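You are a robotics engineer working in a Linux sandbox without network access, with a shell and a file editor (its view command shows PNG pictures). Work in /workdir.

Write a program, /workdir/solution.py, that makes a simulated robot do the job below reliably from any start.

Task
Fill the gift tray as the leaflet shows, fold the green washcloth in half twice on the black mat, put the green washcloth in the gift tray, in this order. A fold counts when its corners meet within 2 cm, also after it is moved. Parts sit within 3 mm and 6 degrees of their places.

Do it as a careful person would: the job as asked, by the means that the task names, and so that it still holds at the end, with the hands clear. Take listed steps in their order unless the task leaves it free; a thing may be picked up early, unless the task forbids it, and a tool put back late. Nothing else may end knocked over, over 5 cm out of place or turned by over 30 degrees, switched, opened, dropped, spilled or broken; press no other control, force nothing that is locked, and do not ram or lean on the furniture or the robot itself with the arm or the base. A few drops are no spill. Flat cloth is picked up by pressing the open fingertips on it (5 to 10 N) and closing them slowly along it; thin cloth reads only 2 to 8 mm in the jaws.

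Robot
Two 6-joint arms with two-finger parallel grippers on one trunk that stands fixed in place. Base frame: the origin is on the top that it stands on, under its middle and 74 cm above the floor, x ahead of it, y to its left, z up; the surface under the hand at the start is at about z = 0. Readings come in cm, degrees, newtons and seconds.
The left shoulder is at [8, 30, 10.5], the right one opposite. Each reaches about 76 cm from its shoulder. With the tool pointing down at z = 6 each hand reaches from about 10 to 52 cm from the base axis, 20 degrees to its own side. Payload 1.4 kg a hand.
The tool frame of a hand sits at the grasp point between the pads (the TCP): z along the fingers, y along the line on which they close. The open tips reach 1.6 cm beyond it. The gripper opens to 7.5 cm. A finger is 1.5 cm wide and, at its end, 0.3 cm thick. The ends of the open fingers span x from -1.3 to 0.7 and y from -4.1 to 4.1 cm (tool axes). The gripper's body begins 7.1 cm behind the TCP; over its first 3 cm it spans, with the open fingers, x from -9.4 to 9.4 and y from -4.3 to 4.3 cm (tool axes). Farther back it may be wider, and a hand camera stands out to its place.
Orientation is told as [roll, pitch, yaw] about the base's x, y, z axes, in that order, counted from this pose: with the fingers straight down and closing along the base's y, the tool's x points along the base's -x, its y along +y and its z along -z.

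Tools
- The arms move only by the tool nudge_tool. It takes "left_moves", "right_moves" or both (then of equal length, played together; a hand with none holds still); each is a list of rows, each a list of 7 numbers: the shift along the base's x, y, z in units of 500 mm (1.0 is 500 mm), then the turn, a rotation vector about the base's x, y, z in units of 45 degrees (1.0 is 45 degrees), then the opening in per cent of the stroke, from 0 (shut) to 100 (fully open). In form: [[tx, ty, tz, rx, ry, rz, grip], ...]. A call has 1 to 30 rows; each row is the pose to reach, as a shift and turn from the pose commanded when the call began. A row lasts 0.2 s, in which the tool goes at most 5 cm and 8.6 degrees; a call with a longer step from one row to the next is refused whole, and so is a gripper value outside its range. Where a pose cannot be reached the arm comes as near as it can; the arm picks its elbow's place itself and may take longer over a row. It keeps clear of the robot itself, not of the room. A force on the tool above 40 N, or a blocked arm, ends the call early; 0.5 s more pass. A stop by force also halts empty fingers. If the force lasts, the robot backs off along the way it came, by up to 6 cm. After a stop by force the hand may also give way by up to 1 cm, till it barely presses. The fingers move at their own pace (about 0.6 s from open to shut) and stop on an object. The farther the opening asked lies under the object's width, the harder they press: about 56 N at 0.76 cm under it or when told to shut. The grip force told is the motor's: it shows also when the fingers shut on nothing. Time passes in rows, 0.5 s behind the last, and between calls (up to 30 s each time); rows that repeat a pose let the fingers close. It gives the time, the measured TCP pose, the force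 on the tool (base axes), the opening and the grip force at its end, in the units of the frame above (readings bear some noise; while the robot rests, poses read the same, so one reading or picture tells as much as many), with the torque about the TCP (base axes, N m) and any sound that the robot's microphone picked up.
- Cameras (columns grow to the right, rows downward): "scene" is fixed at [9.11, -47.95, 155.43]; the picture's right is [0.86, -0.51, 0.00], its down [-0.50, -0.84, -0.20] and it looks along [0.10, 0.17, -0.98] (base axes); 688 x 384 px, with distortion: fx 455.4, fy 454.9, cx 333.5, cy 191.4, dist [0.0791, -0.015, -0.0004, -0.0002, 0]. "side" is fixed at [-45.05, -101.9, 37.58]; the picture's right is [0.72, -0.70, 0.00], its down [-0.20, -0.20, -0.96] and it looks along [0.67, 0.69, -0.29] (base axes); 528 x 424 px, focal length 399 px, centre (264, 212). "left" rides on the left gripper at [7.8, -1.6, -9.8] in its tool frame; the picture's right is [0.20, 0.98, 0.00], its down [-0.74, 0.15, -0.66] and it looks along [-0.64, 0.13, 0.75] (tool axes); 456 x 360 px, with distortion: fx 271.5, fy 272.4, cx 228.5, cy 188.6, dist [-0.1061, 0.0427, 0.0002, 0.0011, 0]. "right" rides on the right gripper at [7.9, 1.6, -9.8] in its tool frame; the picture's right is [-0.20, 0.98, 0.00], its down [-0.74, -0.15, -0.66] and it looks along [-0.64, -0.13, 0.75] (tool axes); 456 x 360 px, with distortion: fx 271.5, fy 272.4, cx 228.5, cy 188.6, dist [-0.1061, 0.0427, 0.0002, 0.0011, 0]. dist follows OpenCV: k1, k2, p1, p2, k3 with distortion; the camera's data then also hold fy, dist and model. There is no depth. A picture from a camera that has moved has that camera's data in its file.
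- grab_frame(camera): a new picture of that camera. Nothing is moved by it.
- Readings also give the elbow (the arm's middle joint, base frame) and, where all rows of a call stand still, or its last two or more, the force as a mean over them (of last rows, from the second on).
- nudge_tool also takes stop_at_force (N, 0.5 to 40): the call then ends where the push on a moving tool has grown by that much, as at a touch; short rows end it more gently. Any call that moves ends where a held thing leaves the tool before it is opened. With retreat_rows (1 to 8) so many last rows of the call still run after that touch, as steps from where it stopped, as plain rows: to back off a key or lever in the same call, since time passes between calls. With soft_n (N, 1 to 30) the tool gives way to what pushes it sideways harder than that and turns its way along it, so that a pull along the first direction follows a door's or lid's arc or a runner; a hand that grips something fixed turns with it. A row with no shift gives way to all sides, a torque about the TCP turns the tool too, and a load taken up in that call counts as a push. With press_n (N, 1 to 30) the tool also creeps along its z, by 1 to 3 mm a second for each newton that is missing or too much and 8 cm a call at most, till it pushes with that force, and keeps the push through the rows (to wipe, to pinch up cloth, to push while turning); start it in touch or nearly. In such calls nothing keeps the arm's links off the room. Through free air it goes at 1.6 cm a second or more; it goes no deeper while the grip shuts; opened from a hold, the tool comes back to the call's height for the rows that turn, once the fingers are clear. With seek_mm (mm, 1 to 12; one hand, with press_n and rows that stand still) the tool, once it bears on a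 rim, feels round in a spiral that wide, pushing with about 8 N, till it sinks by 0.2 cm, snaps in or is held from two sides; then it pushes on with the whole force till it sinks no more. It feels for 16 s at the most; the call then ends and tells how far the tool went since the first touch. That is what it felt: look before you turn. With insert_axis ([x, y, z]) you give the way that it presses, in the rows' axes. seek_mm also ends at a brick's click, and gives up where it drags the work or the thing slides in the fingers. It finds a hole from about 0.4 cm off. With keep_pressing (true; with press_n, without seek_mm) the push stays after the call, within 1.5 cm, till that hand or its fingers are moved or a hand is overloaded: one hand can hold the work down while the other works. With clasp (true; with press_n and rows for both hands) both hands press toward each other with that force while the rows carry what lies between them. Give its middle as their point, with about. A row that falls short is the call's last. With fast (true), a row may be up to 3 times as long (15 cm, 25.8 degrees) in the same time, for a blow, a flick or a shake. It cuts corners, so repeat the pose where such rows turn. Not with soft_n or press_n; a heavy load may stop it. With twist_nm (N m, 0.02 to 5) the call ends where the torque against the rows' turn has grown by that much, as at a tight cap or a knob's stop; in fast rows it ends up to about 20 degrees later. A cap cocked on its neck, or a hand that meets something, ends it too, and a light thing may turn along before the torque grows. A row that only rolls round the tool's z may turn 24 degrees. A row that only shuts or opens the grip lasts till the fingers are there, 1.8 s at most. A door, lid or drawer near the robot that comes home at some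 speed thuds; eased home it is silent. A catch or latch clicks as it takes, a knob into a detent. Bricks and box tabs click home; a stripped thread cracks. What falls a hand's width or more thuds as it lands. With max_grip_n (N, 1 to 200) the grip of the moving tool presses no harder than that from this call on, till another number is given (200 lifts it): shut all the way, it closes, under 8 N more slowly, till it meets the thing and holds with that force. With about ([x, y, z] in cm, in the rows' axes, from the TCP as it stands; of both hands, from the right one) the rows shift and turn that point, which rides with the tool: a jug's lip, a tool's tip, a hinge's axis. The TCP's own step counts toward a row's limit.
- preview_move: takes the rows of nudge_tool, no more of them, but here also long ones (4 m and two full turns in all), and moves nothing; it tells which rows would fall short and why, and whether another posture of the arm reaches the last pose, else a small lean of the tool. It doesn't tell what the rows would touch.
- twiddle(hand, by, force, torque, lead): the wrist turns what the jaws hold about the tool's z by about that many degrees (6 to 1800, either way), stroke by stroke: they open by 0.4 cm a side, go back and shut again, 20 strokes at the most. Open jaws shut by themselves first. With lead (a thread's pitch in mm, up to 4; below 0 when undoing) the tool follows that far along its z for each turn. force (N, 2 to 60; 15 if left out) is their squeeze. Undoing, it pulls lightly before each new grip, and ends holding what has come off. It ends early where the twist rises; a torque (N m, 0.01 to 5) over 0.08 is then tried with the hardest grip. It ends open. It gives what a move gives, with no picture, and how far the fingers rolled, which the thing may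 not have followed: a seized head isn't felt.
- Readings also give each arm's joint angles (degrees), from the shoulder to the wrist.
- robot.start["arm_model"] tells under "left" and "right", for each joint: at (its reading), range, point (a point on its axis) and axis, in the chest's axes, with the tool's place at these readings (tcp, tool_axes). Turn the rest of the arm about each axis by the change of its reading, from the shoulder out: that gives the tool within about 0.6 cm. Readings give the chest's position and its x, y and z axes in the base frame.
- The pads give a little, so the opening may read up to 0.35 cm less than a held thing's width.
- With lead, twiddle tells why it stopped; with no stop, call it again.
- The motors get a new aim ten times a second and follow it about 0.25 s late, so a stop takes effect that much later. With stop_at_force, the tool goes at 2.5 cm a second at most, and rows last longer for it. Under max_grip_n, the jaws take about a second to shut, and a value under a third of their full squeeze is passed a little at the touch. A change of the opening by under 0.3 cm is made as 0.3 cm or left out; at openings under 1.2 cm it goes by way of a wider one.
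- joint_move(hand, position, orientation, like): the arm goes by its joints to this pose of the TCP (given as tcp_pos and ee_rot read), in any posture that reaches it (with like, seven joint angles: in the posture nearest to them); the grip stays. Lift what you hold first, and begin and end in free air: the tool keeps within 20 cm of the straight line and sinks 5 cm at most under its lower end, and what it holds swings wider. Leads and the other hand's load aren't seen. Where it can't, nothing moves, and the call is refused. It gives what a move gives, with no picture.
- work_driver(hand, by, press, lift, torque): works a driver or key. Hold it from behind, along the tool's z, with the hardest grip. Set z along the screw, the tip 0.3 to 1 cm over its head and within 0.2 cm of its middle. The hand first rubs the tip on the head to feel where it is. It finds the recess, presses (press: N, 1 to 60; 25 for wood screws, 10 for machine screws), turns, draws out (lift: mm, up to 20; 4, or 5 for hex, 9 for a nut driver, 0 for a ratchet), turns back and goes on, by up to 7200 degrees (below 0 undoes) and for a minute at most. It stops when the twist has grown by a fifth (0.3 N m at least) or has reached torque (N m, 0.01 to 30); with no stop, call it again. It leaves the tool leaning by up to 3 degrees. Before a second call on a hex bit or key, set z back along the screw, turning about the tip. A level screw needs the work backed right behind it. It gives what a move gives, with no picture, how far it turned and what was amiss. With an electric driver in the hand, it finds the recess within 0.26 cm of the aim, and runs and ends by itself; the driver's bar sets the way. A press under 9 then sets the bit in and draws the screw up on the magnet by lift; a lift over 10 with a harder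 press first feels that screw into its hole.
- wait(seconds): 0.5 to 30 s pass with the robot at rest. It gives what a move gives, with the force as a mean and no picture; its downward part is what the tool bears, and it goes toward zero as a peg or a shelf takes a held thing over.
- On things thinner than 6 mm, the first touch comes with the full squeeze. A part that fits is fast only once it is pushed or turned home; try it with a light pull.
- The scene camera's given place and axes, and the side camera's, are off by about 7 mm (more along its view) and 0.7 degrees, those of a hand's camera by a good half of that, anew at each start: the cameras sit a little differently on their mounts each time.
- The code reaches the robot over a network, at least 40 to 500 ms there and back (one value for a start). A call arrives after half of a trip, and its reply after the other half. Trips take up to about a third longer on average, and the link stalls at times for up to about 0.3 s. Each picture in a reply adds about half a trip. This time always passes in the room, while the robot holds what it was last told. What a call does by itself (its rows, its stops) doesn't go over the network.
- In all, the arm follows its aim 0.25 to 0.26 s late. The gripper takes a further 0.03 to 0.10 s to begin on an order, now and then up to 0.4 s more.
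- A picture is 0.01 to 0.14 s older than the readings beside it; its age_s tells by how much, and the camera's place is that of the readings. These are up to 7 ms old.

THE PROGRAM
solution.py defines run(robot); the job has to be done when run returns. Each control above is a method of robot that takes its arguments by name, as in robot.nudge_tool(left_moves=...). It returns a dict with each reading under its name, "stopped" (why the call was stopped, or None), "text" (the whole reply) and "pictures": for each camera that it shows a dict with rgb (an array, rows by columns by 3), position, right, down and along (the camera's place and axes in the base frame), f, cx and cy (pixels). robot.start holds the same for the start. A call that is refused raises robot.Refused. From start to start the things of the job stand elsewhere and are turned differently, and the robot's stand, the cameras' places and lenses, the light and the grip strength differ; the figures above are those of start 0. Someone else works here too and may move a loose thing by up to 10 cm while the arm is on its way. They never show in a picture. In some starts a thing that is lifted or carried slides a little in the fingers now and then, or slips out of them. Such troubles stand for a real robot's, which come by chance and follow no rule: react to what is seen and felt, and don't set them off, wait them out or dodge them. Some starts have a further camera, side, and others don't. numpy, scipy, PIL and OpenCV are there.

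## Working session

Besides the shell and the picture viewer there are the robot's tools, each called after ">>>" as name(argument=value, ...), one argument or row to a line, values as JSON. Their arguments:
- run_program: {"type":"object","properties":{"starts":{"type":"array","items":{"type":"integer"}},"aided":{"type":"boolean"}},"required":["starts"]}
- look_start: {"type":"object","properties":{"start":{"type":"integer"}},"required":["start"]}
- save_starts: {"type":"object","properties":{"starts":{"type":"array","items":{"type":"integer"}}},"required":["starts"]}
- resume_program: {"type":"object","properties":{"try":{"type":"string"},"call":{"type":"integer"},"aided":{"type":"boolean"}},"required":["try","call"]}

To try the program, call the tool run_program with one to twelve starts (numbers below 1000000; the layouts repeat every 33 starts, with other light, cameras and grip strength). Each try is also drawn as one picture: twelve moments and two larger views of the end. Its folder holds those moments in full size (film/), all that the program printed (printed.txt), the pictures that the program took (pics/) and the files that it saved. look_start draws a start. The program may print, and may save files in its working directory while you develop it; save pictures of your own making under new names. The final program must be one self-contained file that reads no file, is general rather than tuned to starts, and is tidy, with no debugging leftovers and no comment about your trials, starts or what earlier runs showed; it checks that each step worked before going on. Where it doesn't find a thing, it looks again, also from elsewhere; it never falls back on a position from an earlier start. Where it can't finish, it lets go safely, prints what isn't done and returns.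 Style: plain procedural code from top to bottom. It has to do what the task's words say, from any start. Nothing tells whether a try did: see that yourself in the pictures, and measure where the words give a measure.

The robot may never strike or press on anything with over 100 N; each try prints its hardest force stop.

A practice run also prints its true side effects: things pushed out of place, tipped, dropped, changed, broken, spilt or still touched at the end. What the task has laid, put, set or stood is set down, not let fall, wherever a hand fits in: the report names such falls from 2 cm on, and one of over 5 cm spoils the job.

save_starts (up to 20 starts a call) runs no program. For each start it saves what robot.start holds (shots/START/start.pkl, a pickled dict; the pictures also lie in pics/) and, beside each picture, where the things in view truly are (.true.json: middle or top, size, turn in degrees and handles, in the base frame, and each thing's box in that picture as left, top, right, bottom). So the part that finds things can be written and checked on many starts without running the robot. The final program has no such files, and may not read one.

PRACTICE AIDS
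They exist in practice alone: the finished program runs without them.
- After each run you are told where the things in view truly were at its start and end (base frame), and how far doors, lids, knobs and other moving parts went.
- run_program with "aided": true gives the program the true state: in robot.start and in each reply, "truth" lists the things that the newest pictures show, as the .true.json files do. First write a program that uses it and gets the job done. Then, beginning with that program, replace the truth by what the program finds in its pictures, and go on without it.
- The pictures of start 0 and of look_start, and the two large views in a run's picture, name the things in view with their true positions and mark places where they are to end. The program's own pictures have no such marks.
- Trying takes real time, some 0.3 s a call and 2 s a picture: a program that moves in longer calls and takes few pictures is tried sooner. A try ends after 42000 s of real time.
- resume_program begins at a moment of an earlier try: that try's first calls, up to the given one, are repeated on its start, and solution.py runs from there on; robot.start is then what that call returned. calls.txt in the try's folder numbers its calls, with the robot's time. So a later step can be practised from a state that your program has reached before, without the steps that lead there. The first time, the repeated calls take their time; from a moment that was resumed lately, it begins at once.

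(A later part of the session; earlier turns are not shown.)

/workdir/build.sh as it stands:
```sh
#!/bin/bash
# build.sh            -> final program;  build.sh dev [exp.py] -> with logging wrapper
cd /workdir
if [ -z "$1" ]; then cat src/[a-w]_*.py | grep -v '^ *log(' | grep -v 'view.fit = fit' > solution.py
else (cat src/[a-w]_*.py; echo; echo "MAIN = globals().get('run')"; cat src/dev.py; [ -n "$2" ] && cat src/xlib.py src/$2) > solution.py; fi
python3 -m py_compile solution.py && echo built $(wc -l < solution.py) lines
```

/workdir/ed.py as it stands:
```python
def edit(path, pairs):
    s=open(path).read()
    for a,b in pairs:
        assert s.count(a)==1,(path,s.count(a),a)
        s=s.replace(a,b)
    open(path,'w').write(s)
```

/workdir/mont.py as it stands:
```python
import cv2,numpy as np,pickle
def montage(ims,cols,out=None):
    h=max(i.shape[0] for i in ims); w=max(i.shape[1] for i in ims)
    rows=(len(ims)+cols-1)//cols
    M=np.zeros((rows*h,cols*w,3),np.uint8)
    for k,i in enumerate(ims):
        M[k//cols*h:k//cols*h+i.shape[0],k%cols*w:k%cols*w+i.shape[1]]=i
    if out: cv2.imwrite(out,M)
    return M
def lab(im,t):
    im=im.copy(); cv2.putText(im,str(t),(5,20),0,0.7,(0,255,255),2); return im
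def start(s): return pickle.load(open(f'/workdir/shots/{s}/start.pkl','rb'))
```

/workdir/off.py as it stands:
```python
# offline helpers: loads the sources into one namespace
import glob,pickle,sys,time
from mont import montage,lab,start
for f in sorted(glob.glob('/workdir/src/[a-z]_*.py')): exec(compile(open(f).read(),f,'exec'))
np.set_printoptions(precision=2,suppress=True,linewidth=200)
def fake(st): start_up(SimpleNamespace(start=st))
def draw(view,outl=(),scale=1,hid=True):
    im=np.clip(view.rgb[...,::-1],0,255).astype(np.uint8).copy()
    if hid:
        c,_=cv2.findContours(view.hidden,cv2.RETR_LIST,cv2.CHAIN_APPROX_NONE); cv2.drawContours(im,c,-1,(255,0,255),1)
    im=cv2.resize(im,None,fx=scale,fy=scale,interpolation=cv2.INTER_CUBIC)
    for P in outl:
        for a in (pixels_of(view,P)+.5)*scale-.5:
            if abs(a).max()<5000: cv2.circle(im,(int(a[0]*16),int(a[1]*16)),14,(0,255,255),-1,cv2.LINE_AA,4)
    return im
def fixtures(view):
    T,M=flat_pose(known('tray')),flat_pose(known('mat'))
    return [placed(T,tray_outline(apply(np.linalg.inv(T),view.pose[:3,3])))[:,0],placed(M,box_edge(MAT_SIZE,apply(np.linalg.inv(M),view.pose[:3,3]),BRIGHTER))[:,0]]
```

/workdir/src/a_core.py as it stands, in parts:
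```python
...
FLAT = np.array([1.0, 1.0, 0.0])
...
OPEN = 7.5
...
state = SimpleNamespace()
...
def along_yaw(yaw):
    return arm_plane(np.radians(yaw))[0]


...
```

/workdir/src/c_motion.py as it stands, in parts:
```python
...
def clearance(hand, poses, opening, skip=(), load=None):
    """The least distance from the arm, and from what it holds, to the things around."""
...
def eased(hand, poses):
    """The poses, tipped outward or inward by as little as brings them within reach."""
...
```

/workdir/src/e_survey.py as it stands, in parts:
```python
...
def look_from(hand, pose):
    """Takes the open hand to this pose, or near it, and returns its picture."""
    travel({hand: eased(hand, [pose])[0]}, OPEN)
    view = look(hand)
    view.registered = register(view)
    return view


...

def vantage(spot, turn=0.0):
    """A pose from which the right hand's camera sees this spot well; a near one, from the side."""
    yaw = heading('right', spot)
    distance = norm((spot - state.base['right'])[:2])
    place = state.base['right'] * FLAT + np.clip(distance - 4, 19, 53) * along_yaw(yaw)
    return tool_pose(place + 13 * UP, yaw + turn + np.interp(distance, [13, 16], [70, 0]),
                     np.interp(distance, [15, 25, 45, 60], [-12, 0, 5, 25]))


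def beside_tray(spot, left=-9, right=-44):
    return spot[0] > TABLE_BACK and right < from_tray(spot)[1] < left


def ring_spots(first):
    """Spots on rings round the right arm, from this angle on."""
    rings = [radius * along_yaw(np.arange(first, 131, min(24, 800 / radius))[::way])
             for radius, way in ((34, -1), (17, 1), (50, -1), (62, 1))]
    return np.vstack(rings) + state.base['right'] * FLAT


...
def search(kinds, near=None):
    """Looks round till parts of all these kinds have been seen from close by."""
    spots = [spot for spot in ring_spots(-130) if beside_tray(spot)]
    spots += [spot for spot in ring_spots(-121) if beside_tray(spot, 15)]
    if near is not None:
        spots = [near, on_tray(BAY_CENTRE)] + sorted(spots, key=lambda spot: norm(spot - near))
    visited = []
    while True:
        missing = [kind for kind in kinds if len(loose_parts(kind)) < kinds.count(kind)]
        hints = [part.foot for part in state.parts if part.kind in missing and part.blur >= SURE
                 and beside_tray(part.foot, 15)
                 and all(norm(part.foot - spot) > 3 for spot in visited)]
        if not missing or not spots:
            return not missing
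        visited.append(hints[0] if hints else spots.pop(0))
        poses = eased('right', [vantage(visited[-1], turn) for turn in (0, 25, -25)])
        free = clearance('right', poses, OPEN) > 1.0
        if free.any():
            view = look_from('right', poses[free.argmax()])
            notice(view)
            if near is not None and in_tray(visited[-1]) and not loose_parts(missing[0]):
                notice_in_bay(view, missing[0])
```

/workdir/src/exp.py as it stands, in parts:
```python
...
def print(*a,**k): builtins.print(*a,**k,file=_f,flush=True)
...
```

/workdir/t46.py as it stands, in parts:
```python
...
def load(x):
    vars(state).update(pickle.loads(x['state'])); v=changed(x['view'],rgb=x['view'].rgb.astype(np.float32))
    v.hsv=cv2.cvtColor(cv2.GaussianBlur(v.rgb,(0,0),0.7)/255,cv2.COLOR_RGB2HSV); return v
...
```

```bash
cd /workdir; cat > t92.py <<'E'
from off import *
import copy
for s in (2028,2026):
    L=pickle.load(open(f'runs/036_start{s}/log.pkl','rb'))
    e=[e for e in L if e['kind']=='pic' and e['n']>12][0]; vars(state).update(copy.deepcopy(e['state'])); state.reading=e['r']; state.parts=[]
    spots=[p for p in ring_spots(-130) if beside_tray(p)]; n=len(spots)
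    spots+=[p for p in ring_spots(-121) if beside_tray(p,15)]
    for i,p in enumerate(spots):
        poses=eased('right',[vantage(p,t) for t in (0,25,-25,-50)])
        room=clearance('right',poses,OPEN)
        if room[0]<3: print(s,i,'first' if i<n else 'second',p[:2],room)
E
python3 t92.py; python3 - <<'E'
import pickle,glob
# leaflet displacement over all logged full runs
for d in sorted(glob.glob('/workdir/runs/0[12][0-9]_start*/log.pkl')):
    if d.split('/')[3][:3] not in ('019','022','028','029'): continue
    L=pickle.load(open(d,'rb')); tr=[]
    for e in L:
        for t in (e.get('truth') or []):
            if t['name']=='leaflet':
                p=tuple(t['centre'][:2])+(t['yaw'],)
                if not tr or tr[-1][1]!=p: tr.append((e['n'],p,e['who']))
    if len(tr)>1: print(d.split('/')[3],tr)
E
```

```text
2028 8 first [ 53.55 -45.45] [1.23 2.53 1.15 1.23]
2028 14 first [ 66.19 -44.86] [-0.58 -0.61 -0.79 -0.69]
2028 29 second [ 55.63 -23.91] [ 0.23 -0.57 -0.21 -0.31]
2028 30 second [ 55.38 -37.82] [ 0.29  0.14 -0.35 -0.08]
2028 36 second [ 65.04 -48.93] [-0.44 -0.44 -0.47 -0.5 ]
2028 37 second [ 67.78 -35.26] [-4.24 -2.88 -5.44 -5.91]
2028 38 second [ 67.39 -21.34] [-4.15 -5.32 -4.6  -5.5 ]
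2026 9 first [  7.19 -13.05] [-2.65 -4.19  1.05  2.5 ]
2026 10 first [  0.19 -14.04] [-4.06 -1.7  -7.42 -6.71]
2026 11 first [ 54.51 -17.91] [2.33 2.99 1.02 2.26]
2026 16 first [ 66.66 -17.19] [-0.43  0.6  -0.23 -0.21]
2026 17 second [-7.99  0.98] [-3.72 -2.79 -4.14 -4.91]
2026 18 second [5.55 3.99] [-4.39 -4.36 -3.44 -2.65]
2026 31 second [  4.52 -13.07] [-5.29 -7.82 -2.85  0.16]
2026 32 second [ -2.24 -15.14] [-1.45  2.04 -2.93 -6.48]
2026 35 second [ 52.03 -10.47] [1.93 1.99 3.23 2.24]
2026 39 second [ 67.39 -21.35] [2.01 0.87 2.5  2.07]
2026 40 second [63.91 -7.86] [-0.42 -0.35 -0.38 -0.45]
2026 41 second [57.5   4.52] [1.58 0.96 2.72 2.68]
019_start62 [(2, (56.7, -25.0, -90.0), 'look_from<study_tray<fill_tray'), (65, (56.7, -24.8, -90.0), 'see_held<bring<set_down')]
022_start123 [(2, (56.7, 5.0, -90.0), 'look_from<study_tray<fill_tray'), (124, (56.8, 5.1, -90.0), 'see_held<take<seat')]
022_start189 [(2, (56.7, 5.0, -90.0), 'look_from<study_tray<fill_tray'), (122, (56.8, 5.1, -90.0), 'see_held<take<seat')]
```

```bash
cd /workdir; cat > e1.py <<'E'
from ed import edit
edit('src/e_survey.py',[
('''def vantage(spot, turn=0.0):
''','''def vantage(spot, turn=0.0, back=0.0):
'''),
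('''    place = state.base['right'] * FLAT + np.clip(distance - 4, 19, 53) * along_yaw(yaw)
''','''    place = state.base['right'] * FLAT + (np.clip(distance - 4, 19, 53) - back) * along_yaw(yaw)
'''),
('''        poses = eased('right', [vantage(visited[-1], turn) for turn in (0, 25, -25)])
        free = clearance('right', poses, OPEN) > 1.0
        if free.any():
            view = look_from('right', poses[free.argmax()])
''','''        poses = eased('right', [vantage(visited[-1], turn, back)
                                for turn, back in ((0, 0), (0, 2.5), (25, 0), (-25, 0))])
        room = np.minimum(clearance('right', poses, OPEN), 2.5)
        if room.max() > 1.0:
            view = look_from('right', poses[room.argmax()])
''')])
E
python3 e1.py; sed -i 's/vantage(p,t) for t in (0,25,-25,-50)/vantage(p,*t) for t in ((0,0),(0,2.5),(25,0),(-25,0))/' t92.py; python3 t92.py
```

```text
2028 8 first [ 53.55 -45.45] [1.23 2.88 2.53 1.15]
2028 14 first [ 66.19 -44.86] [-0.58 -0.5  -0.61 -0.79]
2028 29 second [ 55.63 -23.91] [ 0.23  1.96 -0.57 -0.21]
2028 30 second [ 55.38 -37.82] [ 0.29  2.01  0.14 -0.35]
2028 36 second [ 65.04 -48.93] [-0.44 -0.42 -0.44 -0.47]
2028 37 second [ 67.78 -35.26] [-4.24 -2.13 -2.88 -5.44]
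2028 38 second [ 67.39 -21.34] [-4.15 -2.06 -5.32 -4.6 ]
2026 9 first [  7.19 -13.05] [-2.65 -1.22 -4.19  1.05]
2026 10 first [  0.19 -14.04] [-4.06 -4.26 -1.7  -7.42]
2026 11 first [ 54.51 -17.91] [2.33 4.01 2.99 1.02]
2026 16 first [ 66.66 -17.19] [-0.43  0.55  0.6  -0.23]
2026 17 second [-7.99  0.98] [-3.72 -3.75 -2.79 -4.14]
2026 18 second [5.55 3.99] [-4.39 -4.17 -4.36 -3.44]
2026 31 second [  4.52 -13.07] [-5.29 -5.43 -7.82 -2.85]
2026 32 second [ -2.24 -15.14] [-1.45 -0.61  2.04 -2.93]
2026 35 second [ 52.03 -10.47] [1.93 3.71 1.99 3.23]
2026 39 second [ 67.39 -21.35] [2.01 2.3  0.87 2.5 ]
2026 40 second [63.91 -7.86] [-0.42  0.53 -0.35 -0.38]
2026 41 second [57.5   4.52] [1.58 3.31 0.96 2.72]
```

```bash
cd /workdir; ./build.sh && python3 lint.py && cp solution.py final_v4.py && rm -rf src_bak_v4 && cp -r src src_bak_v4; python3 -c "import ast;ast.parse(open('solution.py').read())"; grep -n 'log(\|truth\|TRUE\|dev_' solution.py
```

```text
built 2101 lines
unused ['run']
long [] trail []
spacing []
```

>>> run_program(
  starts=[412,413,414,415,416,417,418,419,420,421,422,423],
)

```text
start 412: the program ran to its end; ended at 465 s after 267 calls; force stops 0; side effects: none; picture: runs/037_start412/film.png
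truly, at the start (base frame, cm): votive glass middle [9.9, -68.8, 1.8], turned -145.0 degrees; pink votive candle middle [39.4, -61.2, 3.4], turned 155.0 degrees; votive glass middle [59.3, -62.5, 1.8], turned 94.0 degrees; cream votive candle middle [31.2, -67.2, 3.4], turned 0.0 degrees; votive glass middle [35.0, -52.3, 1.8], turned 35.0 degrees; purple votive candle middle [31.7, -60.4, 3.4], turned 140.0 degrees; votive glass middle [60.5, -54.0, 1.8], turned 159.0 degrees; blue votive candle middle [9.9, -42.6, 3.4], turned 119.0 degrees; green washcloth middle [29.9, 1.4, 0.6], its own corners [[14.9, 15.6, 0.6], [15.6, -12.5, 0.6], [44.0, -12.3, 0.6], [43.3, 15.8, 0.6]], 100% lying open; black mat top [29.8, 1.5, 0.3], turned -90.0 degrees; gift tray top [28.8, -28.4, 0.6], turned -90.0 degrees; probe thermometer middle [9.4, -80.0, 0.9], turned 0.0 degrees; jar lid middle [12.2, -88.8, 8.4], turned -150.0 degrees; candle jar middle [12.2, -88.8, 4.5], turned -150.0 degrees; copper tray middle [9.5, -89.5, 0.7], turned -88.0 degrees; plastic beaker middle [4.9, -90.0, 3.5], turned -58.0 degrees
truly, at the end (base frame, cm): votive glass middle [31.8, -42.3, 3.4], turned -60.0 degrees; pink votive candle middle [19.8, -42.2, 5.5], turned -163.0 degrees; votive glass middle [19.8, -42.3, 3.4], turned 105.0 degrees; cream votive candle middle [25.7, -42.2, 5.5], turned 56.0 degrees; votive glass middle [37.7, -42.3, 3.4], turned 73.0 degrees; purple votive candle middle [31.7, -42.3, 5.5], turned -140.0 degrees; votive glass middle [25.8, -42.3, 3.4], turned 152.0 degrees; blue votive candle middle [37.7, -42.2, 5.5], turned -140.0 degrees; green washcloth middle [28.9, -27.7, 2.0], its own corners [[23.4, -34.1, 3.3], [23.8, -35.2, 0.9], [23.5, -35.3, 1.5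], [24.0, -35.8, 1.8]], 26% lying open; black mat top [29.8, 1.5, 0.3], turned -90.0 degrees; gift tray top [28.8, -28.4, 0.6], turned -90.0 degrees; probe thermometer middle [9.4, -80.0, 0.9], turned 0.0 degrees; jar lid middle [12.2, -88.8, 8.4], turned -150.0 degrees; candle jar middle [12.2, -88.8, 4.5], turned -150.0 degrees; copper tray middle [9.5, -89.5, 0.7], turned -88.0 degrees; gift tray middle [28.8, -32.0, 1.4], turned -90.0 degrees
truly, parts that move: unit button slides from 0 (shut) to 1 (open) mm: -0 at the start, -0 to -0 on the way, -0 at the end; hold button slides from 0 (shut) to 1 (open) mm: -0 at the start, -0 to -0 on the way, -0 at the end; power button slides from 0 (shut) to 1 (open) mm: -0 at the start, -0 to -0 on the way, -0 at the end
Done: the tray is filled and the folded washcloth lies in it.

start 413: the program ran to its end; ended at 406 s after 257 calls; force stops 0; side effects: none; picture: runs/037_start413/film.png
truly, at the start (base frame, cm): votive glass middle [8.9, -50.4, 1.8], turned 89.0 degrees; pink votive candle middle [45.3, -65.8, 3.4], turned -150.0 degrees; votive glass middle [24.3, -59.0, 1.8], turned 54.0 degrees; cream votive candle middle [2.9, -67.0, 3.4], turned -32.0 degrees; votive glass middle [35.5, -61.1, 1.8], turned 42.0 degrees; purple votive candle middle [34.1, -52.9, 3.4], turned -52.0 degrees; votive glass middle [50.6, -56.5, 1.8], turned 45.0 degrees; blue votive candle middle [22.1, -68.5, 3.4], turned -178.0 degrees; green washcloth middle [29.9, 1.4, 0.6], its own corners [[14.9, 15.6, 0.6], [15.6, -12.5, 0.6], [44.0, -12.3, 0.6], [43.3, 15.8, 0.6]], 100% lying open; black mat top [29.8, 1.5, 0.3], turned -90.0 degrees; gift tray top [28.8, -28.4, 0.6], turned -90.0 degrees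; probe thermometer middle [9.4, -80.0, 0.9], turned 0.0 degrees; jar lid middle [12.2, -88.8, 8.4], turned -150.0 degrees; candle jar middle [12.2, -88.8, 4.5], turned -150.0 degrees; copper tray middle [9.5, -89.5, 0.7], turned -88.0 degrees; plastic beaker middle [4.9, -90.0, 3.5], turned -58.0 degrees
truly, at the end (base frame, cm): votive glass middle [31.8, -42.2, 3.4], turned 169.0 degrees; pink votive candle middle [19.8, -42.3, 5.5], turned -108.0 degrees; votive glass middle [25.9, -42.3, 3.4], turned 101.0 degrees; cream votive candle middle [25.9, -42.2, 5.5], turned 62.0 degrees; votive glass middle [37.8, -42.3, 3.4], turned 88.0 degrees; purple votive candle middle [31.8, -42.2, 5.5], turned -13.0 degrees; votive glass middle [19.8, -42.2, 3.4], turned 75.0 degrees; blue votive candle middle [37.9, -42.3, 5.5], turned -111.0 degrees; green washcloth middle [29.0, -26.8, 2.3], its own corners [[23.3, -33.8, 3.7], [25.5, -33.6, 0.9], [23.2, -34.1, 1.3], [23.4, -34.2, 2.0]], 24% lying open; black mat top [29.8, 1.5, 0.3], turned -90.0 degrees; gift tray top [28.8, -28.4, 0.6], turned -90.0 degrees; probe thermometer middle [9.4, -80.0, 0.9], turned 0.0 degrees; jar lid middle [12.2, -88.8, 8.4], turned -150.0 degrees; candle jar middle [12.2, -88.8, 4.5], turned -150.0 degrees; gift tray middle [28.8, -32.0, 1.4], turned -90.0 degrees; copper tray middle [9.5, -89.5, 0.7], turned -88.0 degrees
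truly, parts that move: unit button slides from 0 (shut) to 1 (open) mm: -0 at the start, -0 to -0 on the way, -0 at the end; hold button slides from 0 (shut) to 1 (open) mm: -0 at the start, -0 to -0 on the way, -0 at the end; power button slides from 0 (shut) to 1 (open) mm: -0 at the start, -0 to -0 on the way, -0 at the end
Done: the tray is filled and the folded washcloth lies in it.

start 414: the program ran to its end; ended at 385 s after 227 calls; force stops 0; side effects: none; picture: runs/037_start414/film.png
truly, at the start (base frame, cm): votive glass middle [47.1, -56.2, 1.8], turned -99.0 degrees; pink votive candle middle [32.6, -68.6, 3.4], turned 132.0 degrees; votive glass middle [25.3, -57.5, 1.8], turned 62.0 degrees; cream votive candle middle [4.3, -61.6, 3.4], turned -149.0 degrees; votive glass middle [44.0, -72.8, 1.8], turned -12.0 degrees; purple votive candle middle [37.5, -60.1, 3.4], turned 118.0 degrees; votive glass middle [18.5, -66.0, 1.8], turned 51.0 degrees; blue votive candle middle [14.5, -55.2, 3.4], turned 77.0 degrees; green washcloth middle [29.9, 1.4, 0.6], its own corners [[14.9, 15.6, 0.6], [15.6, -12.5, 0.6], [44.0, -12.3, 0.6], [43.3, 15.8, 0.6]], 100% lying open; black mat top [29.8, 1.5, 0.3], turned -90.0 degrees; gift tray top [28.8, -28.4, 0.6], turned -90.0 degrees; probe thermometer middle [9.4, -80.0, 0.9], turned 0.0 degrees; jar lid middle [12.2, -88.8, 8.4], turned -150.0 degrees; candle jar middle [12.2, -88.8, 4.5], turned -150.0 degrees; plastic beaker middle [4.9, -90.0, 3.5], turned -58.0 degrees; copper tray middle [9.5, -89.5, 0.7], turned -88.0 degrees
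truly, at the end (base frame, cm): votive glass middle [25.9, -42.3, 3.4], turned -65.0 degrees; pink votive candle middle [19.8, -42.2, 5.5], turned 168.0 degrees; votive glass middle [37.8, -42.3, 3.4], turned 117.0 degrees; cream votive candle middle [26.0, -42.3, 5.5], turned -56.0 degrees; votive glass middle [19.8, -42.2, 3.4], turned 57.0 degrees; purple votive candle middle [31.7, -42.2, 5.5], turned 163.0 degrees; votive glass middle [31.8, -42.3, 3.4], turned 123.0 degrees; blue votive candle middle [37.8, -42.3, 5.5], turned 149.0 degrees; green washcloth middle [28.9, -27.4, 2.0], its own corners [[23.8, -34.2, 3.3], [23.9, -34.9, 0.9], [23.6, -35.5, 1.2], [24.4, -35.6, 1.8]], 27% lying open; black mat top [29.8, 1.5, 0.3], turned -90.0 degrees; gift tray top [28.8, -28.4, 0.6], turned -90.0 degrees; probe thermometer middle [9.4, -80.0, 0.9], turned 0.0 degrees; jar lid middle [12.2, -88.8, 8.4], turned -150.0 degrees; candle jar middle [12.2, -88.8, 4.5], turned -150.0 degrees; plastic beaker middle [4.9, -90.0, 3.5], turned -58.0 degrees; copper tray middle [9.5, -89.5, 0.7], turned -88.0 degrees
truly, parts that move: unit button slides from 0 (shut) to 1 (open) mm: -0 at the start, -0 to -0 on the way, -0 at the end; hold button slides from 0 (shut) to 1 (open) mm: -0 at the start, -0 to -0 on the way, -0 at the end; power button slides from 0 (shut) to 1 (open) mm: -0 at the start, -0 to -0 on the way, -0 at the end
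Done: the tray is filled and the folded washcloth lies in it.

start 415: the program ran to its end; ended at 536 s after 281 calls; force stops 0; side effects: none; picture: runs/037_start415/film.png
truly, at the start (base frame, cm): votive glass middle [35.7, -24.2, 1.8], turned 9.0 degrees; pink votive candle middle [19.0, -39.6, 3.4], turned 53.0 degrees; votive glass middle [44.7, -40.7, 1.8], turned -91.0 degrees; cream votive candle middle [49.3, -26.6, 3.4], turned 111.0 degrees; votive glass middle [24.9, -22.3, 1.8], turned 18.0 degrees; purple votive candle middle [16.7, -24.6, 3.4], turned 151.0 degrees; votive glass middle [11.7, -13.1, 1.8], turned 172.0 degrees; blue votive candle middle [-4.0, -13.9, 3.4], turned -118.0 degrees; green washcloth middle [29.9, 31.4, 0.6], its own corners [[14.9, 45.6, 0.6], [15.6, 17.5, 0.6], [44.0, 17.7, 0.6], [43.3, 45.8, 0.6]], 100% lying open; black mat top [29.8, 31.5, 0.3], turned -90.0 degrees; gift tray top [28.8, 1.6, 0.6], turned -90.0 degrees; gift tray middle [28.8, -2.0, 1.4], turned -90.0 degrees; leaflet middle [56.7, 5.0, 13.3], turned -90.0 degrees; waxed wick middle [72.0, -30.7, 6.5], turned 90.0 degrees; waxed wick middle [72.0, -25.9, 6.5], turned 90.0 degrees; waxed wick middle [72.0, -35.5, 6.5], turned 90.0 degrees
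truly, at the end (base frame, cm): votive glass middle [31.8, -12.3, 3.4], turned -1.0 degrees; pink votive candle middle [19.8, -12.3, 5.5], turned 92.0 degrees; votive glass middle [37.8, -12.3, 3.4], turned -76.0 degrees; cream votive candle middle [26.0, -12.3, 5.5], turned 106.0 degrees; votive glass middle [25.9, -12.3, 3.4], turned -3.0 degrees; purple votive candle middle [31.8, -12.2, 5.5], turned 156.0 degrees; votive glass middle [19.7, -12.3, 3.4], turned 138.0 degrees; blue votive candle middle [37.8, -12.2, 5.5], turned 98.0 degrees; green washcloth middle [29.7, 3.2, 1.9], its own corners [[23.8, -4.0, 3.4], [25.0, -3.9, 0.9], [23.6, -4.0, 1.7], [24.0, -4.4, 2.0]], 26% lying open; black mat top [29.8, 31.5, 0.3], turned -90.0 degrees; gift tray top [28.8, 1.6, 0.6], turned -90.0 degrees; gift tray middle [28.8, -2.0, 1.4], turned -90.0 degrees; leaflet middle [56.7, 5.0, 13.3], turned -90.0 degrees; waxed wick middle [72.0, -30.7, 6.5], turned 90.0 degrees; waxed wick middle [72.0, -25.9, 6.5], turned 90.0 degrees; waxed wick middle [72.0, -35.5, 6.5], turned 90.0 degrees
truly, parts that move: power button slides from 0 (shut) to 1 (open) mm: -0 at the start, -0 to -0 on the way, -0 at the end; unit button slides from 0 (shut) to 1 (open) mm: -0 at the start, -0 to -0 on the way, -0 at the end; hold button slides from 0 (shut) to 1 (open) mm: -0 at the start, -0 to -0 on the way, -0 at the end
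Done: the tray is filled and the folded washcloth lies in it.

start 416: the program ran to its end; ended at 432 s after 259 calls; force stops 0; side effects: none; picture: runs/037_start416/film.png
truly, at the start (base frame, cm): votive glass middle [16.1, -67.0, 1.8], turned 87.0 degrees; pink votive candle middle [17.5, -58.4, 3.4], turned -101.0 degrees; votive glass middle [26.3, -57.7, 1.8], turned -62.0 degrees; cream votive candle middle [11.7, -40.8, 3.4], turned 97.0 degrees; votive glass middle [37.1, -54.2, 1.8], turned -99.0 degrees; purple votive candle middle [32.3, -68.5, 3.4], turned 59.0 degrees; votive glass middle [43.7, -64.8, 1.8], turned -66.0 degrees; blue votive candle middle [54.0, -55.5, 3.4], turned -113.0 degrees; green washcloth middle [29.9, 1.4, 0.6], its own corners [[14.9, 15.6, 0.6], [15.6, -12.5, 0.6], [44.0, -12.3, 0.6], [43.3, 15.8, 0.6]], 100% lying open; black mat top [29.8, 1.5, 0.3], turned -90.0 degrees; gift tray top [28.8, -28.4, 0.6], turned -90.0 degrees; probe thermometer middle [9.4, -80.0, 0.9], turned 0.0 degrees; gift tray middle [28.8, -32.0, 1.4], turned -90.0 degrees; jar lid middle [12.2, -88.8, 8.4], turned -150.0 degrees; candle jar middle [12.2, -88.8, 4.5], turned -150.0 degrees; plastic beaker middle [4.9, -90.0, 3.5], turned -58.0 degrees
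truly, at the end (base frame, cm): votive glass middle [31.7, -42.3, 3.4], turned 167.0 degrees; pink votive candle middle [19.9, -42.3, 5.5], turned -33.0 degrees; votive glass middle [25.9, -42.3, 3.4], turned -11.0 degrees; cream votive candle middle [26.0, -42.2, 5.5], turned -170.0 degrees; votive glass middle [37.9, -42.3, 3.4], turned -60.0 degrees; purple votive candle middle [31.8, -42.3, 5.5], turned 123.0 degrees; votive glass middle [19.9, -42.4, 3.4], turned -20.0 degrees; blue votive candle middle [37.8, -42.3, 5.5], turned -85.0 degrees; green washcloth middle [28.8, -27.0, 2.0], its own corners [[23.5, -33.9, 3.6], [23.7, -34.1, 0.9], [23.2, -34.9, 1.2], [23.7, -34.9, 1.8]], 27% lying open; black mat top [29.8, 1.5, 0.3], turned -90.0 degrees; gift tray top [28.8, -28.4, 0.6], turned -90.0 degrees; probe thermometer middle [9.4, -80.0, 0.9], turned 0.0 degrees; gift tray middle [28.8, -32.0, 1.4], turned -90.0 degrees; jar lid middle [12.2, -88.8, 8.4], turned -150.0 degrees; candle jar middle [12.2, -88.8, 4.5], turned -150.0 degrees; plastic beaker middle [4.9, -90.0, 3.5], turned -58.0 degrees
truly, parts that move: unit button slides from 0 (shut) to 1 (open) mm: -0 at the start, -0 to -0 on the way, -0 at the end; hold button slides from 0 (shut) to 1 (open) mm: -0 at the start, -0 to -0 on the way, -0 at the end; power button slides from 0 (shut) to 1 (open) mm: -0 at the start, -0 to -0 on the way, -0 at the end
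Done: the tray is filled and the folded washcloth lies in it.

start 417: the program ran to its end; ended at 489 s after 243 calls; force stops 0; side effects: none; picture: runs/037_start417/film.png
truly, at the start (base frame, cm): votive glass middle [25.8, -53.8, 1.8], turned 122.0 degrees; pink votive candle middle [13.2, -52.1, 3.4], turned -4.0 degrees; votive glass middle [0.0, -56.9, 1.8], turned -127.0 degrees; cream votive candle middle [10.6, -71.2, 3.4], turned -54.0 degrees; votive glass middle [20.6, -69.5, 1.8], turned -76.0 degrees; purple votive candle middle [50.7, -55.3, 3.4], turned -120.0 degrees; votive glass middle [15.5, -60.7, 1.8], turned -93.0 degrees; blue votive candle middle [47.5, -68.8, 3.4], turned -4.0 degrees; green washcloth middle [29.9, 1.4, 0.6], its own corners [[14.9, 15.6, 0.6], [15.6, -12.5, 0.6], [44.0, -12.3, 0.6], [43.3, 15.8, 0.6]], 100% lying open; black mat top [29.8, 1.5, 0.3], turned -90.0 degrees; gift tray top [28.8, -28.4, 0.6], turned -90.0 degrees; gift tray middle [28.8, -32.0, 1.4], turned -90.0 degrees; leaflet middle [56.7, -25.0, 13.3], turned -90.0 degrees; candle lid middle [72.8, -39.0, 8.2], turned 110.0 degrees; finished candle middle [72.8, -39.0, 4.3], turned 110.0 degrees; waxed wick middle [72.0, -55.9, 6.5], turned 90.0 degrees
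truly, at the end (base frame, cm): votive glass middle [31.8, -42.4, 3.4], turned 172.0 degrees; pink votive candle middle [19.9, -42.3, 5.5], turned 68.0 degrees; votive glass middle [19.8, -42.3, 3.4], turned -18.0 degrees; cream votive candle middle [25.9, -42.3, 5.5], turned 30.0 degrees; votive glass middle [37.9, -42.3, 3.4], turned -6.0 degrees; purple votive candle middle [31.8, -42.4, 5.5], turned -111.0 degrees; votive glass middle [25.8, -42.3, 3.4], turned -21.0 degrees; blue votive candle middle [37.9, -42.3, 5.5], turned 34.0 degrees; green washcloth middle [29.0, -27.3, 2.0], its own corners [[23.8, -34.3, 3.6], [23.9, -34.7, 0.9], [23.4, -34.7, 1.6], [24.4, -35.3, 1.8]], 26% lying open; black mat top [29.8, 1.5, 0.3], turned -90.0 degrees; gift tray top [28.8, -28.4, 0.6], turned -90.0 degrees; gift tray middle [28.8, -32.0, 1.4], turned -90.0 degrees; leaflet middle [56.7, -25.0, 13.3], turned -90.0 degrees; candle lid middle [72.8, -39.0, 8.2], turned 110.0 degrees; finished candle middle [72.8, -39.0, 4.3], turned 110.0 degrees; waxed wick middle [72.0, -55.9, 6.5], turned 90.0 degrees
truly, parts that move: unit button slides from 0 (shut) to 1 (open) mm: -0 at the start, -0 to -0 on the way, -0 at the end; hold button slides from 0 (shut) to 1 (open) mm: -0 at the start, -0 to -0 on the way, -0 at the end; power button slides from 0 (shut) to 1 (open) mm: -0 at the start, -0 to -0 on the way, -0 at the end
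Done: the tray is filled and the folded washcloth lies in it.

start 418: the program ran to its end; ended at 392 s after 229 calls; force stops 0; side effects: none; picture: runs/037_start418/film.png
truly, at the start (base frame, cm): votive glass middle [7.1, -53.8, 1.8], turned 128.0 degrees; pink votive candle middle [39.0, -52.1, 3.4], turned 131.0 degrees; votive glass middle [21.2, -73.0, 1.8], turned 26.0 degrees; cream votive candle middle [23.7, -63.2, 3.4], turned -125.0 degrees; votive glass middle [42.8, -60.9, 1.8], turned 90.0 degrees; purple votive candle middle [29.6, -51.5, 3.4], turned -169.0 degrees; votive glass middle [50.1, -53.9, 1.8], turned 158.0 degrees; blue votive candle middle [29.4, -71.4, 3.4], turned -92.0 degrees; green washcloth middle [29.9, 1.4, 0.6], its own corners [[14.9, 15.6, 0.6], [15.6, -12.5, 0.6], [44.0, -12.3, 0.6], [43.3, 15.8, 0.6]], 100% lying open; black mat top [29.8, 1.5, 0.3], turned -90.0 degrees; gift tray top [28.8, -28.4, 0.6], turned -90.0 degrees; probe thermometer middle [9.4, -80.0, 0.9], turned 0.0 degrees; gift tray middle [28.8, -32.0, 1.4], turned -90.0 degrees; jar lid middle [12.2, -88.8, 8.4], turned -150.0 degrees; candle jar middle [12.2, -88.8, 4.5], turned -150.0 degrees; plastic beaker middle [4.9, -90.0, 3.5], turned -58.0 degrees
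truly, at the end (base frame, cm): votive glass middle [37.7, -42.4, 3.4], turned -146.0 degrees; pink votive candle middle [19.7, -42.5, 5.5], turned 165.0 degrees; votive glass middle [25.9, -42.4, 3.4], turned 97.0 degrees; cream votive candle middle [25.9, -42.4, 5.5], turned -60.0 degrees; votive glass middle [31.8, -42.4, 3.4], turned 129.0 degrees; purple votive candle middle [31.9, -42.5, 5.5], turned -127.0 degrees; votive glass middle [19.7, -42.5, 3.4], turned -173.0 degrees; blue votive candle middle [37.7, -42.5, 5.5], turned -55.0 degrees; green washcloth middle [28.9, -27.7, 2.0], its own corners [[23.5, -34.7, 3.3], [23.8, -35.3, 0.9], [23.1, -35.2, 1.5], [24.4, -35.9, 1.8]], 26% lying open; black mat top [29.8, 1.5, 0.3], turned -90.0 degrees; gift tray top [28.7, -28.5, 0.6], turned -90.0 degrees; probe thermometer middle [9.4, -80.0, 0.9], turned 0.0 degrees; jar lid middle [12.2, -88.8, 8.4], turned -150.0 degrees; gift tray middle [28.8, -32.1, 1.4], turned -90.0 degrees; candle jar middle [12.2, -88.8, 4.5], turned -150.0 degrees; plastic beaker middle [4.9, -90.0, 3.5], turned -58.0 degrees
truly, parts that move: unit button slides from 0 (shut) to 1 (open) mm: -0 at the start, -0 to -0 on the way, -0 at the end; hold button slides from 0 (shut) to 1 (open) mm: -0 at the start, -0 to -0 on the way, -0 at the end; power button slides from 0 (shut) to 1 (open) mm: -0 at the start, -0 to -0 on the way, -0 at the end
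Done: the tray is filled and the folded washcloth lies in it.

start 419: the program ran to its end; ended at 490 s after 244 calls; force stops 0; side effects: none; picture: runs/037_start419/film.png
truly, at the start (base frame, cm): votive glass middle [16.5, -65.3, 1.8], turned 126.0 degrees; pink votive candle middle [41.6, -62.7, 3.4], turned 132.0 degrees; votive glass middle [44.0, -51.1, 1.8], turned 106.0 degrees; cream votive candle middle [4.8, -52.1, 3.4], turned -172.0 degrees; votive glass middle [32.6, -53.2, 1.8], turned -57.0 degrees; purple votive candle middle [24.2, -58.4, 3.4], turned 106.0 degrees; votive glass middle [51.5, -58.4, 1.8], turned 92.0 degrees; blue votive candle middle [22.4, -51.2, 3.4], turned -65.0 degrees; green washcloth middle [29.9, 1.4, 0.6], its own corners [[14.9, 15.6, 0.6], [15.6, -12.5, 0.6], [44.0, -12.3, 0.6], [43.3, 15.8, 0.6]], 100% lying open; black mat top [29.8, 1.5, 0.3], turned -90.0 degrees; gift tray top [28.8, -28.4, 0.6], turned -90.0 degrees; probe thermometer middle [9.4, -80.0, 0.9], turned 0.0 degrees; jar lid middle [12.2, -88.8, 8.4], turned -150.0 degrees; candle jar middle [12.2, -88.8, 4.5], turned -150.0 degrees; gift tray middle [28.8, -32.0, 1.4], turned -90.0 degrees; copper tray middle [9.5, -89.5, 0.7], turned -88.0 degrees
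truly, at the end (base frame, cm): votive glass middle [25.7, -42.3, 3.4], turned -160.0 degrees; pink votive candle middle [19.9, -42.2, 5.5], turned 174.0 degrees; votive glass middle [31.8, -42.3, 3.4], turned 136.0 degrees; cream votive candle middle [25.8, -42.2, 5.5], turned -79.0 degrees; votive glass middle [37.8, -42.2, 3.4], turned -14.0 degrees; purple votive candle middle [31.8, -42.3, 5.5], turned 170.0 degrees; votive glass middle [19.8, -42.2, 3.4], turned 124.0 degrees; blue votive candle middle [37.8, -42.2, 5.5], turned -12.0 degrees; green washcloth middle [29.1, -27.1, 2.0], its own corners [[23.9, -34.1, 3.6], [23.9, -34.5, 0.9], [23.3, -34.8, 1.5], [24.5, -35.2, 1.8]], 26% lying open; black mat top [29.8, 1.5, 0.3], turned -90.0 degrees; gift tray top [28.8, -28.4, 0.6], turned -90.0 degrees; probe thermometer middle [9.4, -80.0, 0.9], turned 0.0 degrees; jar lid middle [12.2, -88.8, 8.4], turned -150.0 degrees; candle jar middle [12.2, -88.8, 4.5], turned -150.0 degrees; copper tray middle [9.5, -89.5, 0.7], turned -88.0 degrees; gift tray middle [28.8, -32.0, 1.4], turned -90.0 degrees
truly, parts that move: unit button slides from 0 (shut) to 1 (open) mm: -0 at the start, -0 to -0 on the way, -0 at the end; hold button slides from 0 (shut) to 1 (open) mm: -0 at the start, -0 to -0 on the way, -0 at the end; power button slides from 0 (shut) to 1 (open) mm: -0 at the start, -0 to -0 on the way, -0 at the end
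Done: the tray is filled and the folded washcloth lies in it.

start 420: the program ran to its end; ended at 335 s after 183 calls; force stops 0; side effects: none; picture: runs/037_start420/film.png
truly, at the start (base frame, cm): votive glass middle [41.0, -30.2, 1.8], turned -65.0 degrees; pink votive candle middle [24.4, -38.7, 3.4], turned -125.0 degrees; votive glass middle [58.9, -28.3, 1.8], turned 29.0 degrees; cream votive candle middle [9.3, -12.8, 3.4], turned 41.0 degrees; votive glass middle [33.8, -42.2, 1.8], turned 137.0 degrees; purple votive candle middle [50.1, -20.2, 3.4], turned 82.0 degrees; votive glass middle [41.8, -22.2, 1.8], turned 89.0 degrees; blue votive candle middle [26.7, -23.9, 3.4], turned -41.0 degrees; green washcloth middle [30.2, 30.5, 0.6], its own corners [[15.0, 44.4, 0.6], [16.2, 16.3, 0.6], [44.5, 17.1, 0.6], [43.4, 45.2, 0.6]], 100% lying open; black mat top [29.8, 31.5, 0.3], turned -90.0 degrees; gift tray top [28.8, 1.6, 0.6], turned -90.0 degrees; gift tray middle [28.8, -2.0, 1.4], turned -90.0 degrees; leaflet middle [56.7, 5.0, 13.3], turned -90.0 degrees; waxed wick middle [72.0, -30.7, 6.5], turned 90.0 degrees; waxed wick middle [72.0, -25.9, 6.5], turned 90.0 degrees; waxed wick middle [72.0, -35.5, 6.5], turned 90.0 degrees
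truly, at the end (base frame, cm): votive glass middle [25.8, -12.4, 3.4], turned -63.0 degrees; pink votive candle middle [19.7, -12.4, 5.5], turned -100.0 degrees; votive glass middle [19.8, -12.4, 3.4], turned 27.0 degrees; cream votive candle middle [25.7, -12.4, 5.5], turned -38.0 degrees; votive glass middle [37.7, -12.3, 3.4], turned 162.0 degrees; purple votive candle middle [31.7, -12.5, 5.5], turned 39.0 degrees; votive glass middle [31.8, -12.4, 3.4], turned 67.0 degrees; blue votive candle middle [37.6, -12.3, 5.5], turned -45.0 degrees; green washcloth middle [30.2, 30.5, 0.6], its own corners [[15.0, 44.4, 0.6], [16.2, 16.3, 0.6], [44.5, 17.1, 0.6], [43.4, 45.2, 0.6]], 100% lying open; black mat top [29.8, 31.5, 0.3], turned -90.0 degrees; gift tray top [28.8, 1.6, 0.6], turned -90.0 degrees; gift tray middle [28.8, -2.0, 1.4], turned -90.0 degrees; leaflet middle [56.7, 5.1, 13.3], turned -90.0 degrees; waxed wick middle [72.0, -30.7, 6.5], turned 90.0 degrees; waxed wick middle [72.0, -25.9, 6.5], turned 90.0 degrees; waxed wick middle [72.0, -35.5, 6.5], turned 90.0 degrees
truly, parts that move: power button slides from 0 (shut) to 1 (open) mm: -0 at the start, -0 to -0 on the way, -0 at the end; unit button slides from 0 (shut) to 1 (open) mm: -0 at the start, -0 to -0 on the way, -0 at the end; hold button slides from 0 (shut) to 1 (open) mm: -0 at the start, -0 to -0 on the way, -0 at the end
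Not done: fold the washcloth, fold it again, put it in the tray (a corner of the washcloth is not to be seen).

start 421: the program ran to its end; ended at 432 s after 257 calls; force stops 0; side effects: none; picture: runs/037_start421/film.png
truly, at the start (base frame, cm): votive glass middle [22.7, -61.2, 1.8], turned -150.0 degrees; pink votive candle middle [47.2, -66.7, 3.4], turned 139.0 degrees; votive glass middle [32.9, -62.6, 1.8], turned 65.0 degrees; cream votive candle middle [21.2, -54.1, 3.4], turned 2.0 degrees; votive glass middle [8.9, -51.2, 1.8], turned 58.0 degrees; purple votive candle middle [39.6, -53.8, 3.4], turned 29.0 degrees; votive glass middle [59.4, -57.9, 1.8], turned -24.0 degrees; blue votive candle middle [2.6, -61.7, 3.4], turned 15.0 degrees; green washcloth middle [29.9, 1.4, 0.6], its own corners [[14.9, 15.6, 0.6], [15.6, -12.5, 0.6], [44.0, -12.3, 0.6], [43.3, 15.8, 0.6]], 100% lying open; black mat top [29.8, 1.5, 0.3], turned -90.0 degrees; gift tray top [28.8, -28.4, 0.6], turned -90.0 degrees; probe thermometer middle [9.4, -80.0, 0.9], turned 0.0 degrees; jar lid middle [12.2, -88.8, 8.4], turned -150.0 degrees; candle jar middle [12.2, -88.8, 4.5], turned -150.0 degrees; copper tray middle [9.5, -89.5, 0.7], turned -88.0 degrees; plastic beaker middle [4.9, -90.0, 3.5], turned -58.0 degrees
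truly, at the end (base frame, cm): votive glass middle [37.7, -42.3, 3.4], turned -89.0 degrees; pink votive candle middle [19.9, -42.3, 5.5], turned -180.0 degrees; votive glass middle [25.8, -42.3, 3.4], turned 114.0 degrees; cream votive candle middle [25.8, -42.3, 5.5], turned 58.0 degrees; votive glass middle [31.8, -42.3, 3.4], turned 137.0 degrees; purple votive candle middle [31.8, -42.3, 5.5], turned 63.0 degrees; votive glass middle [19.8, -42.3, 3.4], turned -5.0 degrees; blue votive candle middle [37.7, -42.3, 5.5], turned 109.0 degrees; green washcloth middle [28.5, -27.6, 2.0], its own corners [[23.5, -34.4, 3.3], [23.7, -35.1, 0.9], [23.4, -35.6, 1.4], [24.0, -35.9, 1.7]], 26% lying open; black mat top [29.8, 1.5, 0.3], turned -90.0 degrees; gift tray top [28.8, -28.4, 0.6], turned -90.0 degrees; probe thermometer middle [9.4, -80.0, 0.9], turned 0.0 degrees; jar lid middle [12.2, -88.8, 8.4], turned -150.0 degrees; candle jar middle [12.2, -88.8, 4.5], turned -150.0 degrees; copper tray middle [9.5, -89.5, 0.7], turned -88.0 degrees; plastic beaker middle [4.9, -90.0, 3.5], turned -58.0 degrees
truly, parts that move: unit button slides from 0 (shut) to 1 (open) mm: -0 at the start, -0 to -0 on the way, -0 at the end; hold button slides from 0 (shut) to 1 (open) mm: -0 at the start, -0 to -0 on the way, -0 at the end; power button slides from 0 (shut) to 1 (open) mm: -0 at the start, -0 to -0 on the way, -0 at the end
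Done: the tray is filled and the folded washcloth lies in it.

start 422: the program ran to its end; ended at 390 s after 232 calls; force stops 0; side effects: none; picture: runs/037_start422/film.png
truly, at the start (base frame, cm): votive glass middle [18.8, -70.1, 1.8], turned 124.0 degrees; pink votive candle middle [29.4, -50.7, 3.4], turned 114.0 degrees; votive glass middle [32.4, -67.8, 1.8], turned -7.0 degrees; cream votive candle middle [23.3, -59.5, 3.4], turned 79.0 degrees; votive glass middle [6.4, -47.1, 1.8], turned 127.0 degrees; purple votive candle middle [34.6, -58.3, 3.4], turned 111.0 degrees; votive glass middle [42.0, -50.8, 1.8], turned 74.0 degrees; blue votive candle middle [49.9, -60.8, 3.4], turned 43.0 degrees; green washcloth middle [29.9, 1.4, 0.6], its own corners [[14.9, 15.6, 0.6], [15.6, -12.5, 0.6], [44.0, -12.3, 0.6], [43.3, 15.8, 0.6]], 100% lying open; black mat top [29.8, 1.5, 0.3], turned -90.0 degrees; gift tray top [28.8, -28.4, 0.6], turned -90.0 degrees; unit button middle [0.8, -79.5, 1.8], slid to -0.0 (shut 0.0, open 0.1); probe thermometer middle [9.4, -80.0, 0.9], turned 0.0 degrees; power button middle [-0.2, -80.0, 1.8], slid to -0.0 (shut 0.0, open 0.1); hold button middle [0.8, -80.5, 1.8], slid to -0.0 (shut 0.0, open 0.1); jar lid middle [12.2, -88.8, 8.4], turned -150.0 degrees
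truly, at the end (base frame, cm): votive glass middle [37.8, -42.3, 3.4], turned -165.0 degrees; pink votive candle middle [19.7, -42.3, 5.5], turned 154.0 degrees; votive glass middle [19.8, -42.2, 3.4], turned -3.0 degrees; cream votive candle middle [25.8, -42.3, 5.5], turned 138.0 degrees; votive glass middle [25.7, -42.3, 3.4], turned -137.0 degrees; purple votive candle middle [31.8, -42.5, 5.5], turned 130.0 degrees; votive glass middle [31.8, -42.4, 3.4], turned 102.0 degrees; blue votive candle middle [37.7, -42.4, 5.5], turned 78.0 degrees; green washcloth middle [29.1, -27.4, 2.0], its own corners [[23.8, -34.5, 3.5], [23.9, -34.6, 0.9], [23.6, -35.2, 1.3], [24.4, -35.3, 1.8]], 26% lying open; black mat top [29.8, 1.5, 0.3], turned -90.0 degrees; gift tray top [28.8, -28.4, 0.6], turned -90.0 degrees; probe thermometer middle [9.4, -80.0, 0.9], turned 0.0 degrees; unit button middle [0.8, -79.5, 1.8], slid to -0.0 (shut 0.0, open 0.1); jar lid middle [12.2, -88.8, 8.4], turned -150.0 degrees; candle jar middle [12.2, -88.8, 4.5], turned -150.0 degrees; plastic beaker middle [4.9, -90.0, 3.5], turned -58.0 degrees
truly, parts that move: unit button slides from 0 (shut) to 1 (open) mm: -0 at the start, -0 to -0 on the way, -0 at the end; power button slides from 0 (shut) to 1 (open) mm: -0 at the start, -0 to -0 on the way, -0 at the end; hold button slides from 0 (shut) to 1 (open) mm: -0 at the start, -0 to -0 on the way, -0 at the end
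Done: the tray is filled and the folded washcloth lies in it.

start 423: the program ran to its end; ended at 393 s after 231 calls; force stops 0; side effects: none; picture: runs/037_start423/film.png
truly, at the start (base frame, cm): votive glass middle [37.2, -66.7, 1.8], turned -118.0 degrees; pink votive candle middle [39.4, -55.2, 3.4], turned -24.0 degrees; votive glass middle [7.3, -65.7, 1.8], turned -45.0 degrees; cream votive candle middle [32.2, -51.5, 3.4], turned -145.0 degrees; votive glass middle [14.0, -56.3, 1.8], turned -57.0 degrees; purple votive candle middle [23.1, -56.1, 3.4], turned 66.0 degrees; votive glass middle [28.8, -68.6, 1.8], turned -114.0 degrees; blue votive candle middle [46.8, -50.1, 3.4], turned 132.0 degrees; green washcloth middle [29.9, 1.4, 0.6], its own corners [[14.9, 15.6, 0.6], [15.6, -12.5, 0.6], [44.0, -12.3, 0.6], [43.3, 15.8, 0.6]], 100% lying open; black mat top [29.8, 1.5, 0.3], turned -90.0 degrees; gift tray top [28.8, -28.4, 0.6], turned -90.0 degrees; probe thermometer middle [9.4, -80.0, 0.9], turned 0.0 degrees; jar lid middle [12.2, -88.8, 8.4], turned -150.0 degrees; candle jar middle [12.2, -88.8, 4.5], turned -150.0 degrees; plastic beaker middle [4.9, -90.0, 3.5], turned -58.0 degrees; copper tray middle [9.5, -89.5, 0.7], turned -88.0 degrees
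truly, at the end (base frame, cm): votive glass middle [19.8, -42.4, 3.4], turned -68.0 degrees; pink votive candle middle [19.8, -42.5, 5.5], turned 13.0 degrees; votive glass middle [37.7, -42.3, 3.4], turned 45.0 degrees; cream votive candle middle [25.9, -42.4, 5.5], turned -105.0 degrees; votive glass middle [31.8, -42.5, 3.4], turned 18.0 degrees; purple votive candle middle [31.8, -42.4, 5.5], turned 124.0 degrees; votive glass middle [25.8, -42.4, 3.4], turned -25.0 degrees; blue votive candle middle [37.7, -42.3, 5.5], turned 178.0 degrees; green washcloth middle [28.6, -26.7, 2.0], its own corners [[24.3, -33.0, 4.1], [24.2, -34.4, 0.9], [23.9, -35.1, 1.2], [24.3, -35.0, 2.2]], 26% lying open; black mat top [29.8, 1.5, 0.3], turned -90.0 degrees; gift tray top [28.7, -28.5, 0.6], turned -90.0 degrees; probe thermometer middle [9.4, -80.0, 0.9], turned 0.0 degrees; unit button middle [0.8, -79.5, 1.8], slid to -0.0 (shut 0.0, open 0.1); jar lid middle [12.2, -88.8, 8.4], turned -150.0 degrees; candle jar middle [12.2, -88.8, 4.5], turned -150.0 degrees; plastic beaker middle [4.9, -90.0, 3.5], turned -58.0 degrees
truly, parts that move: unit button slides from 0 (shut) to 1 (open) mm: -0 at the start, -0 to -0 on the way, -0 at the end; hold button slides from 0 (shut) to 1 (open) mm: -0 at the start, -0 to -0 on the way, -0 at the end; power button slides from 0 (shut) to 1 (open) mm: -0 at the start, -0 to -0 on the way, -0 at the end
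Done: the tray is filled and the folded washcloth lies in it.
```

```bash
cd /workdir; tail -32 runs/037_start420/calls.txt | tr '\n' ';'; python3 - <<'E'
import glob,cv2,json
from mont import *
fs=sorted(glob.glob('/workdir/runs/037_start420/pics/*.png'))
ims=[lab(cv2.imread(f),f.split('/')[-1][:-4]) for f in [f for f in fs if '000_left' in f]+fs[-8:]]
montage(ims,3,'v/a.png')
E
```

```text
152 277.7 s nudge_tool;153 278.0 s grab_frame;154 282.5 s nudge_tool;155 284.3 s nudge_tool;156 285.8 s nudge_tool;157 286.0 s grab_frame;158 291.5 s nudge_tool;159 291.7 s grab_frame;160 295.6 s nudge_tool;161 297.7 s nudge_tool;162 297.9 s grab_frame;163 303.0 s nudge_tool;164 303.2 s grab_frame;165 304.8 s nudge_tool;166 305.0 s grab_frame;167 309.3 s nudge_tool;168 311.2 s nudge_tool;169 312.7 s nudge_tool;170 313.0 s grab_frame;171 316.1 s nudge_tool;172 319.3 s nudge_tool;173 319.5 s grab_frame;174 321.2 s nudge_tool;175 321.4 s grab_frame;176 325.2 s nudge_tool;177 325.5 s grab_frame;178 327.4 s nudge_tool;179 327.6 s grab_frame;180 329.6 s nudge_tool;181 329.8 s grab_frame;182 332.3 s nudge_tool;183 334.5 s nudge_tool;
```

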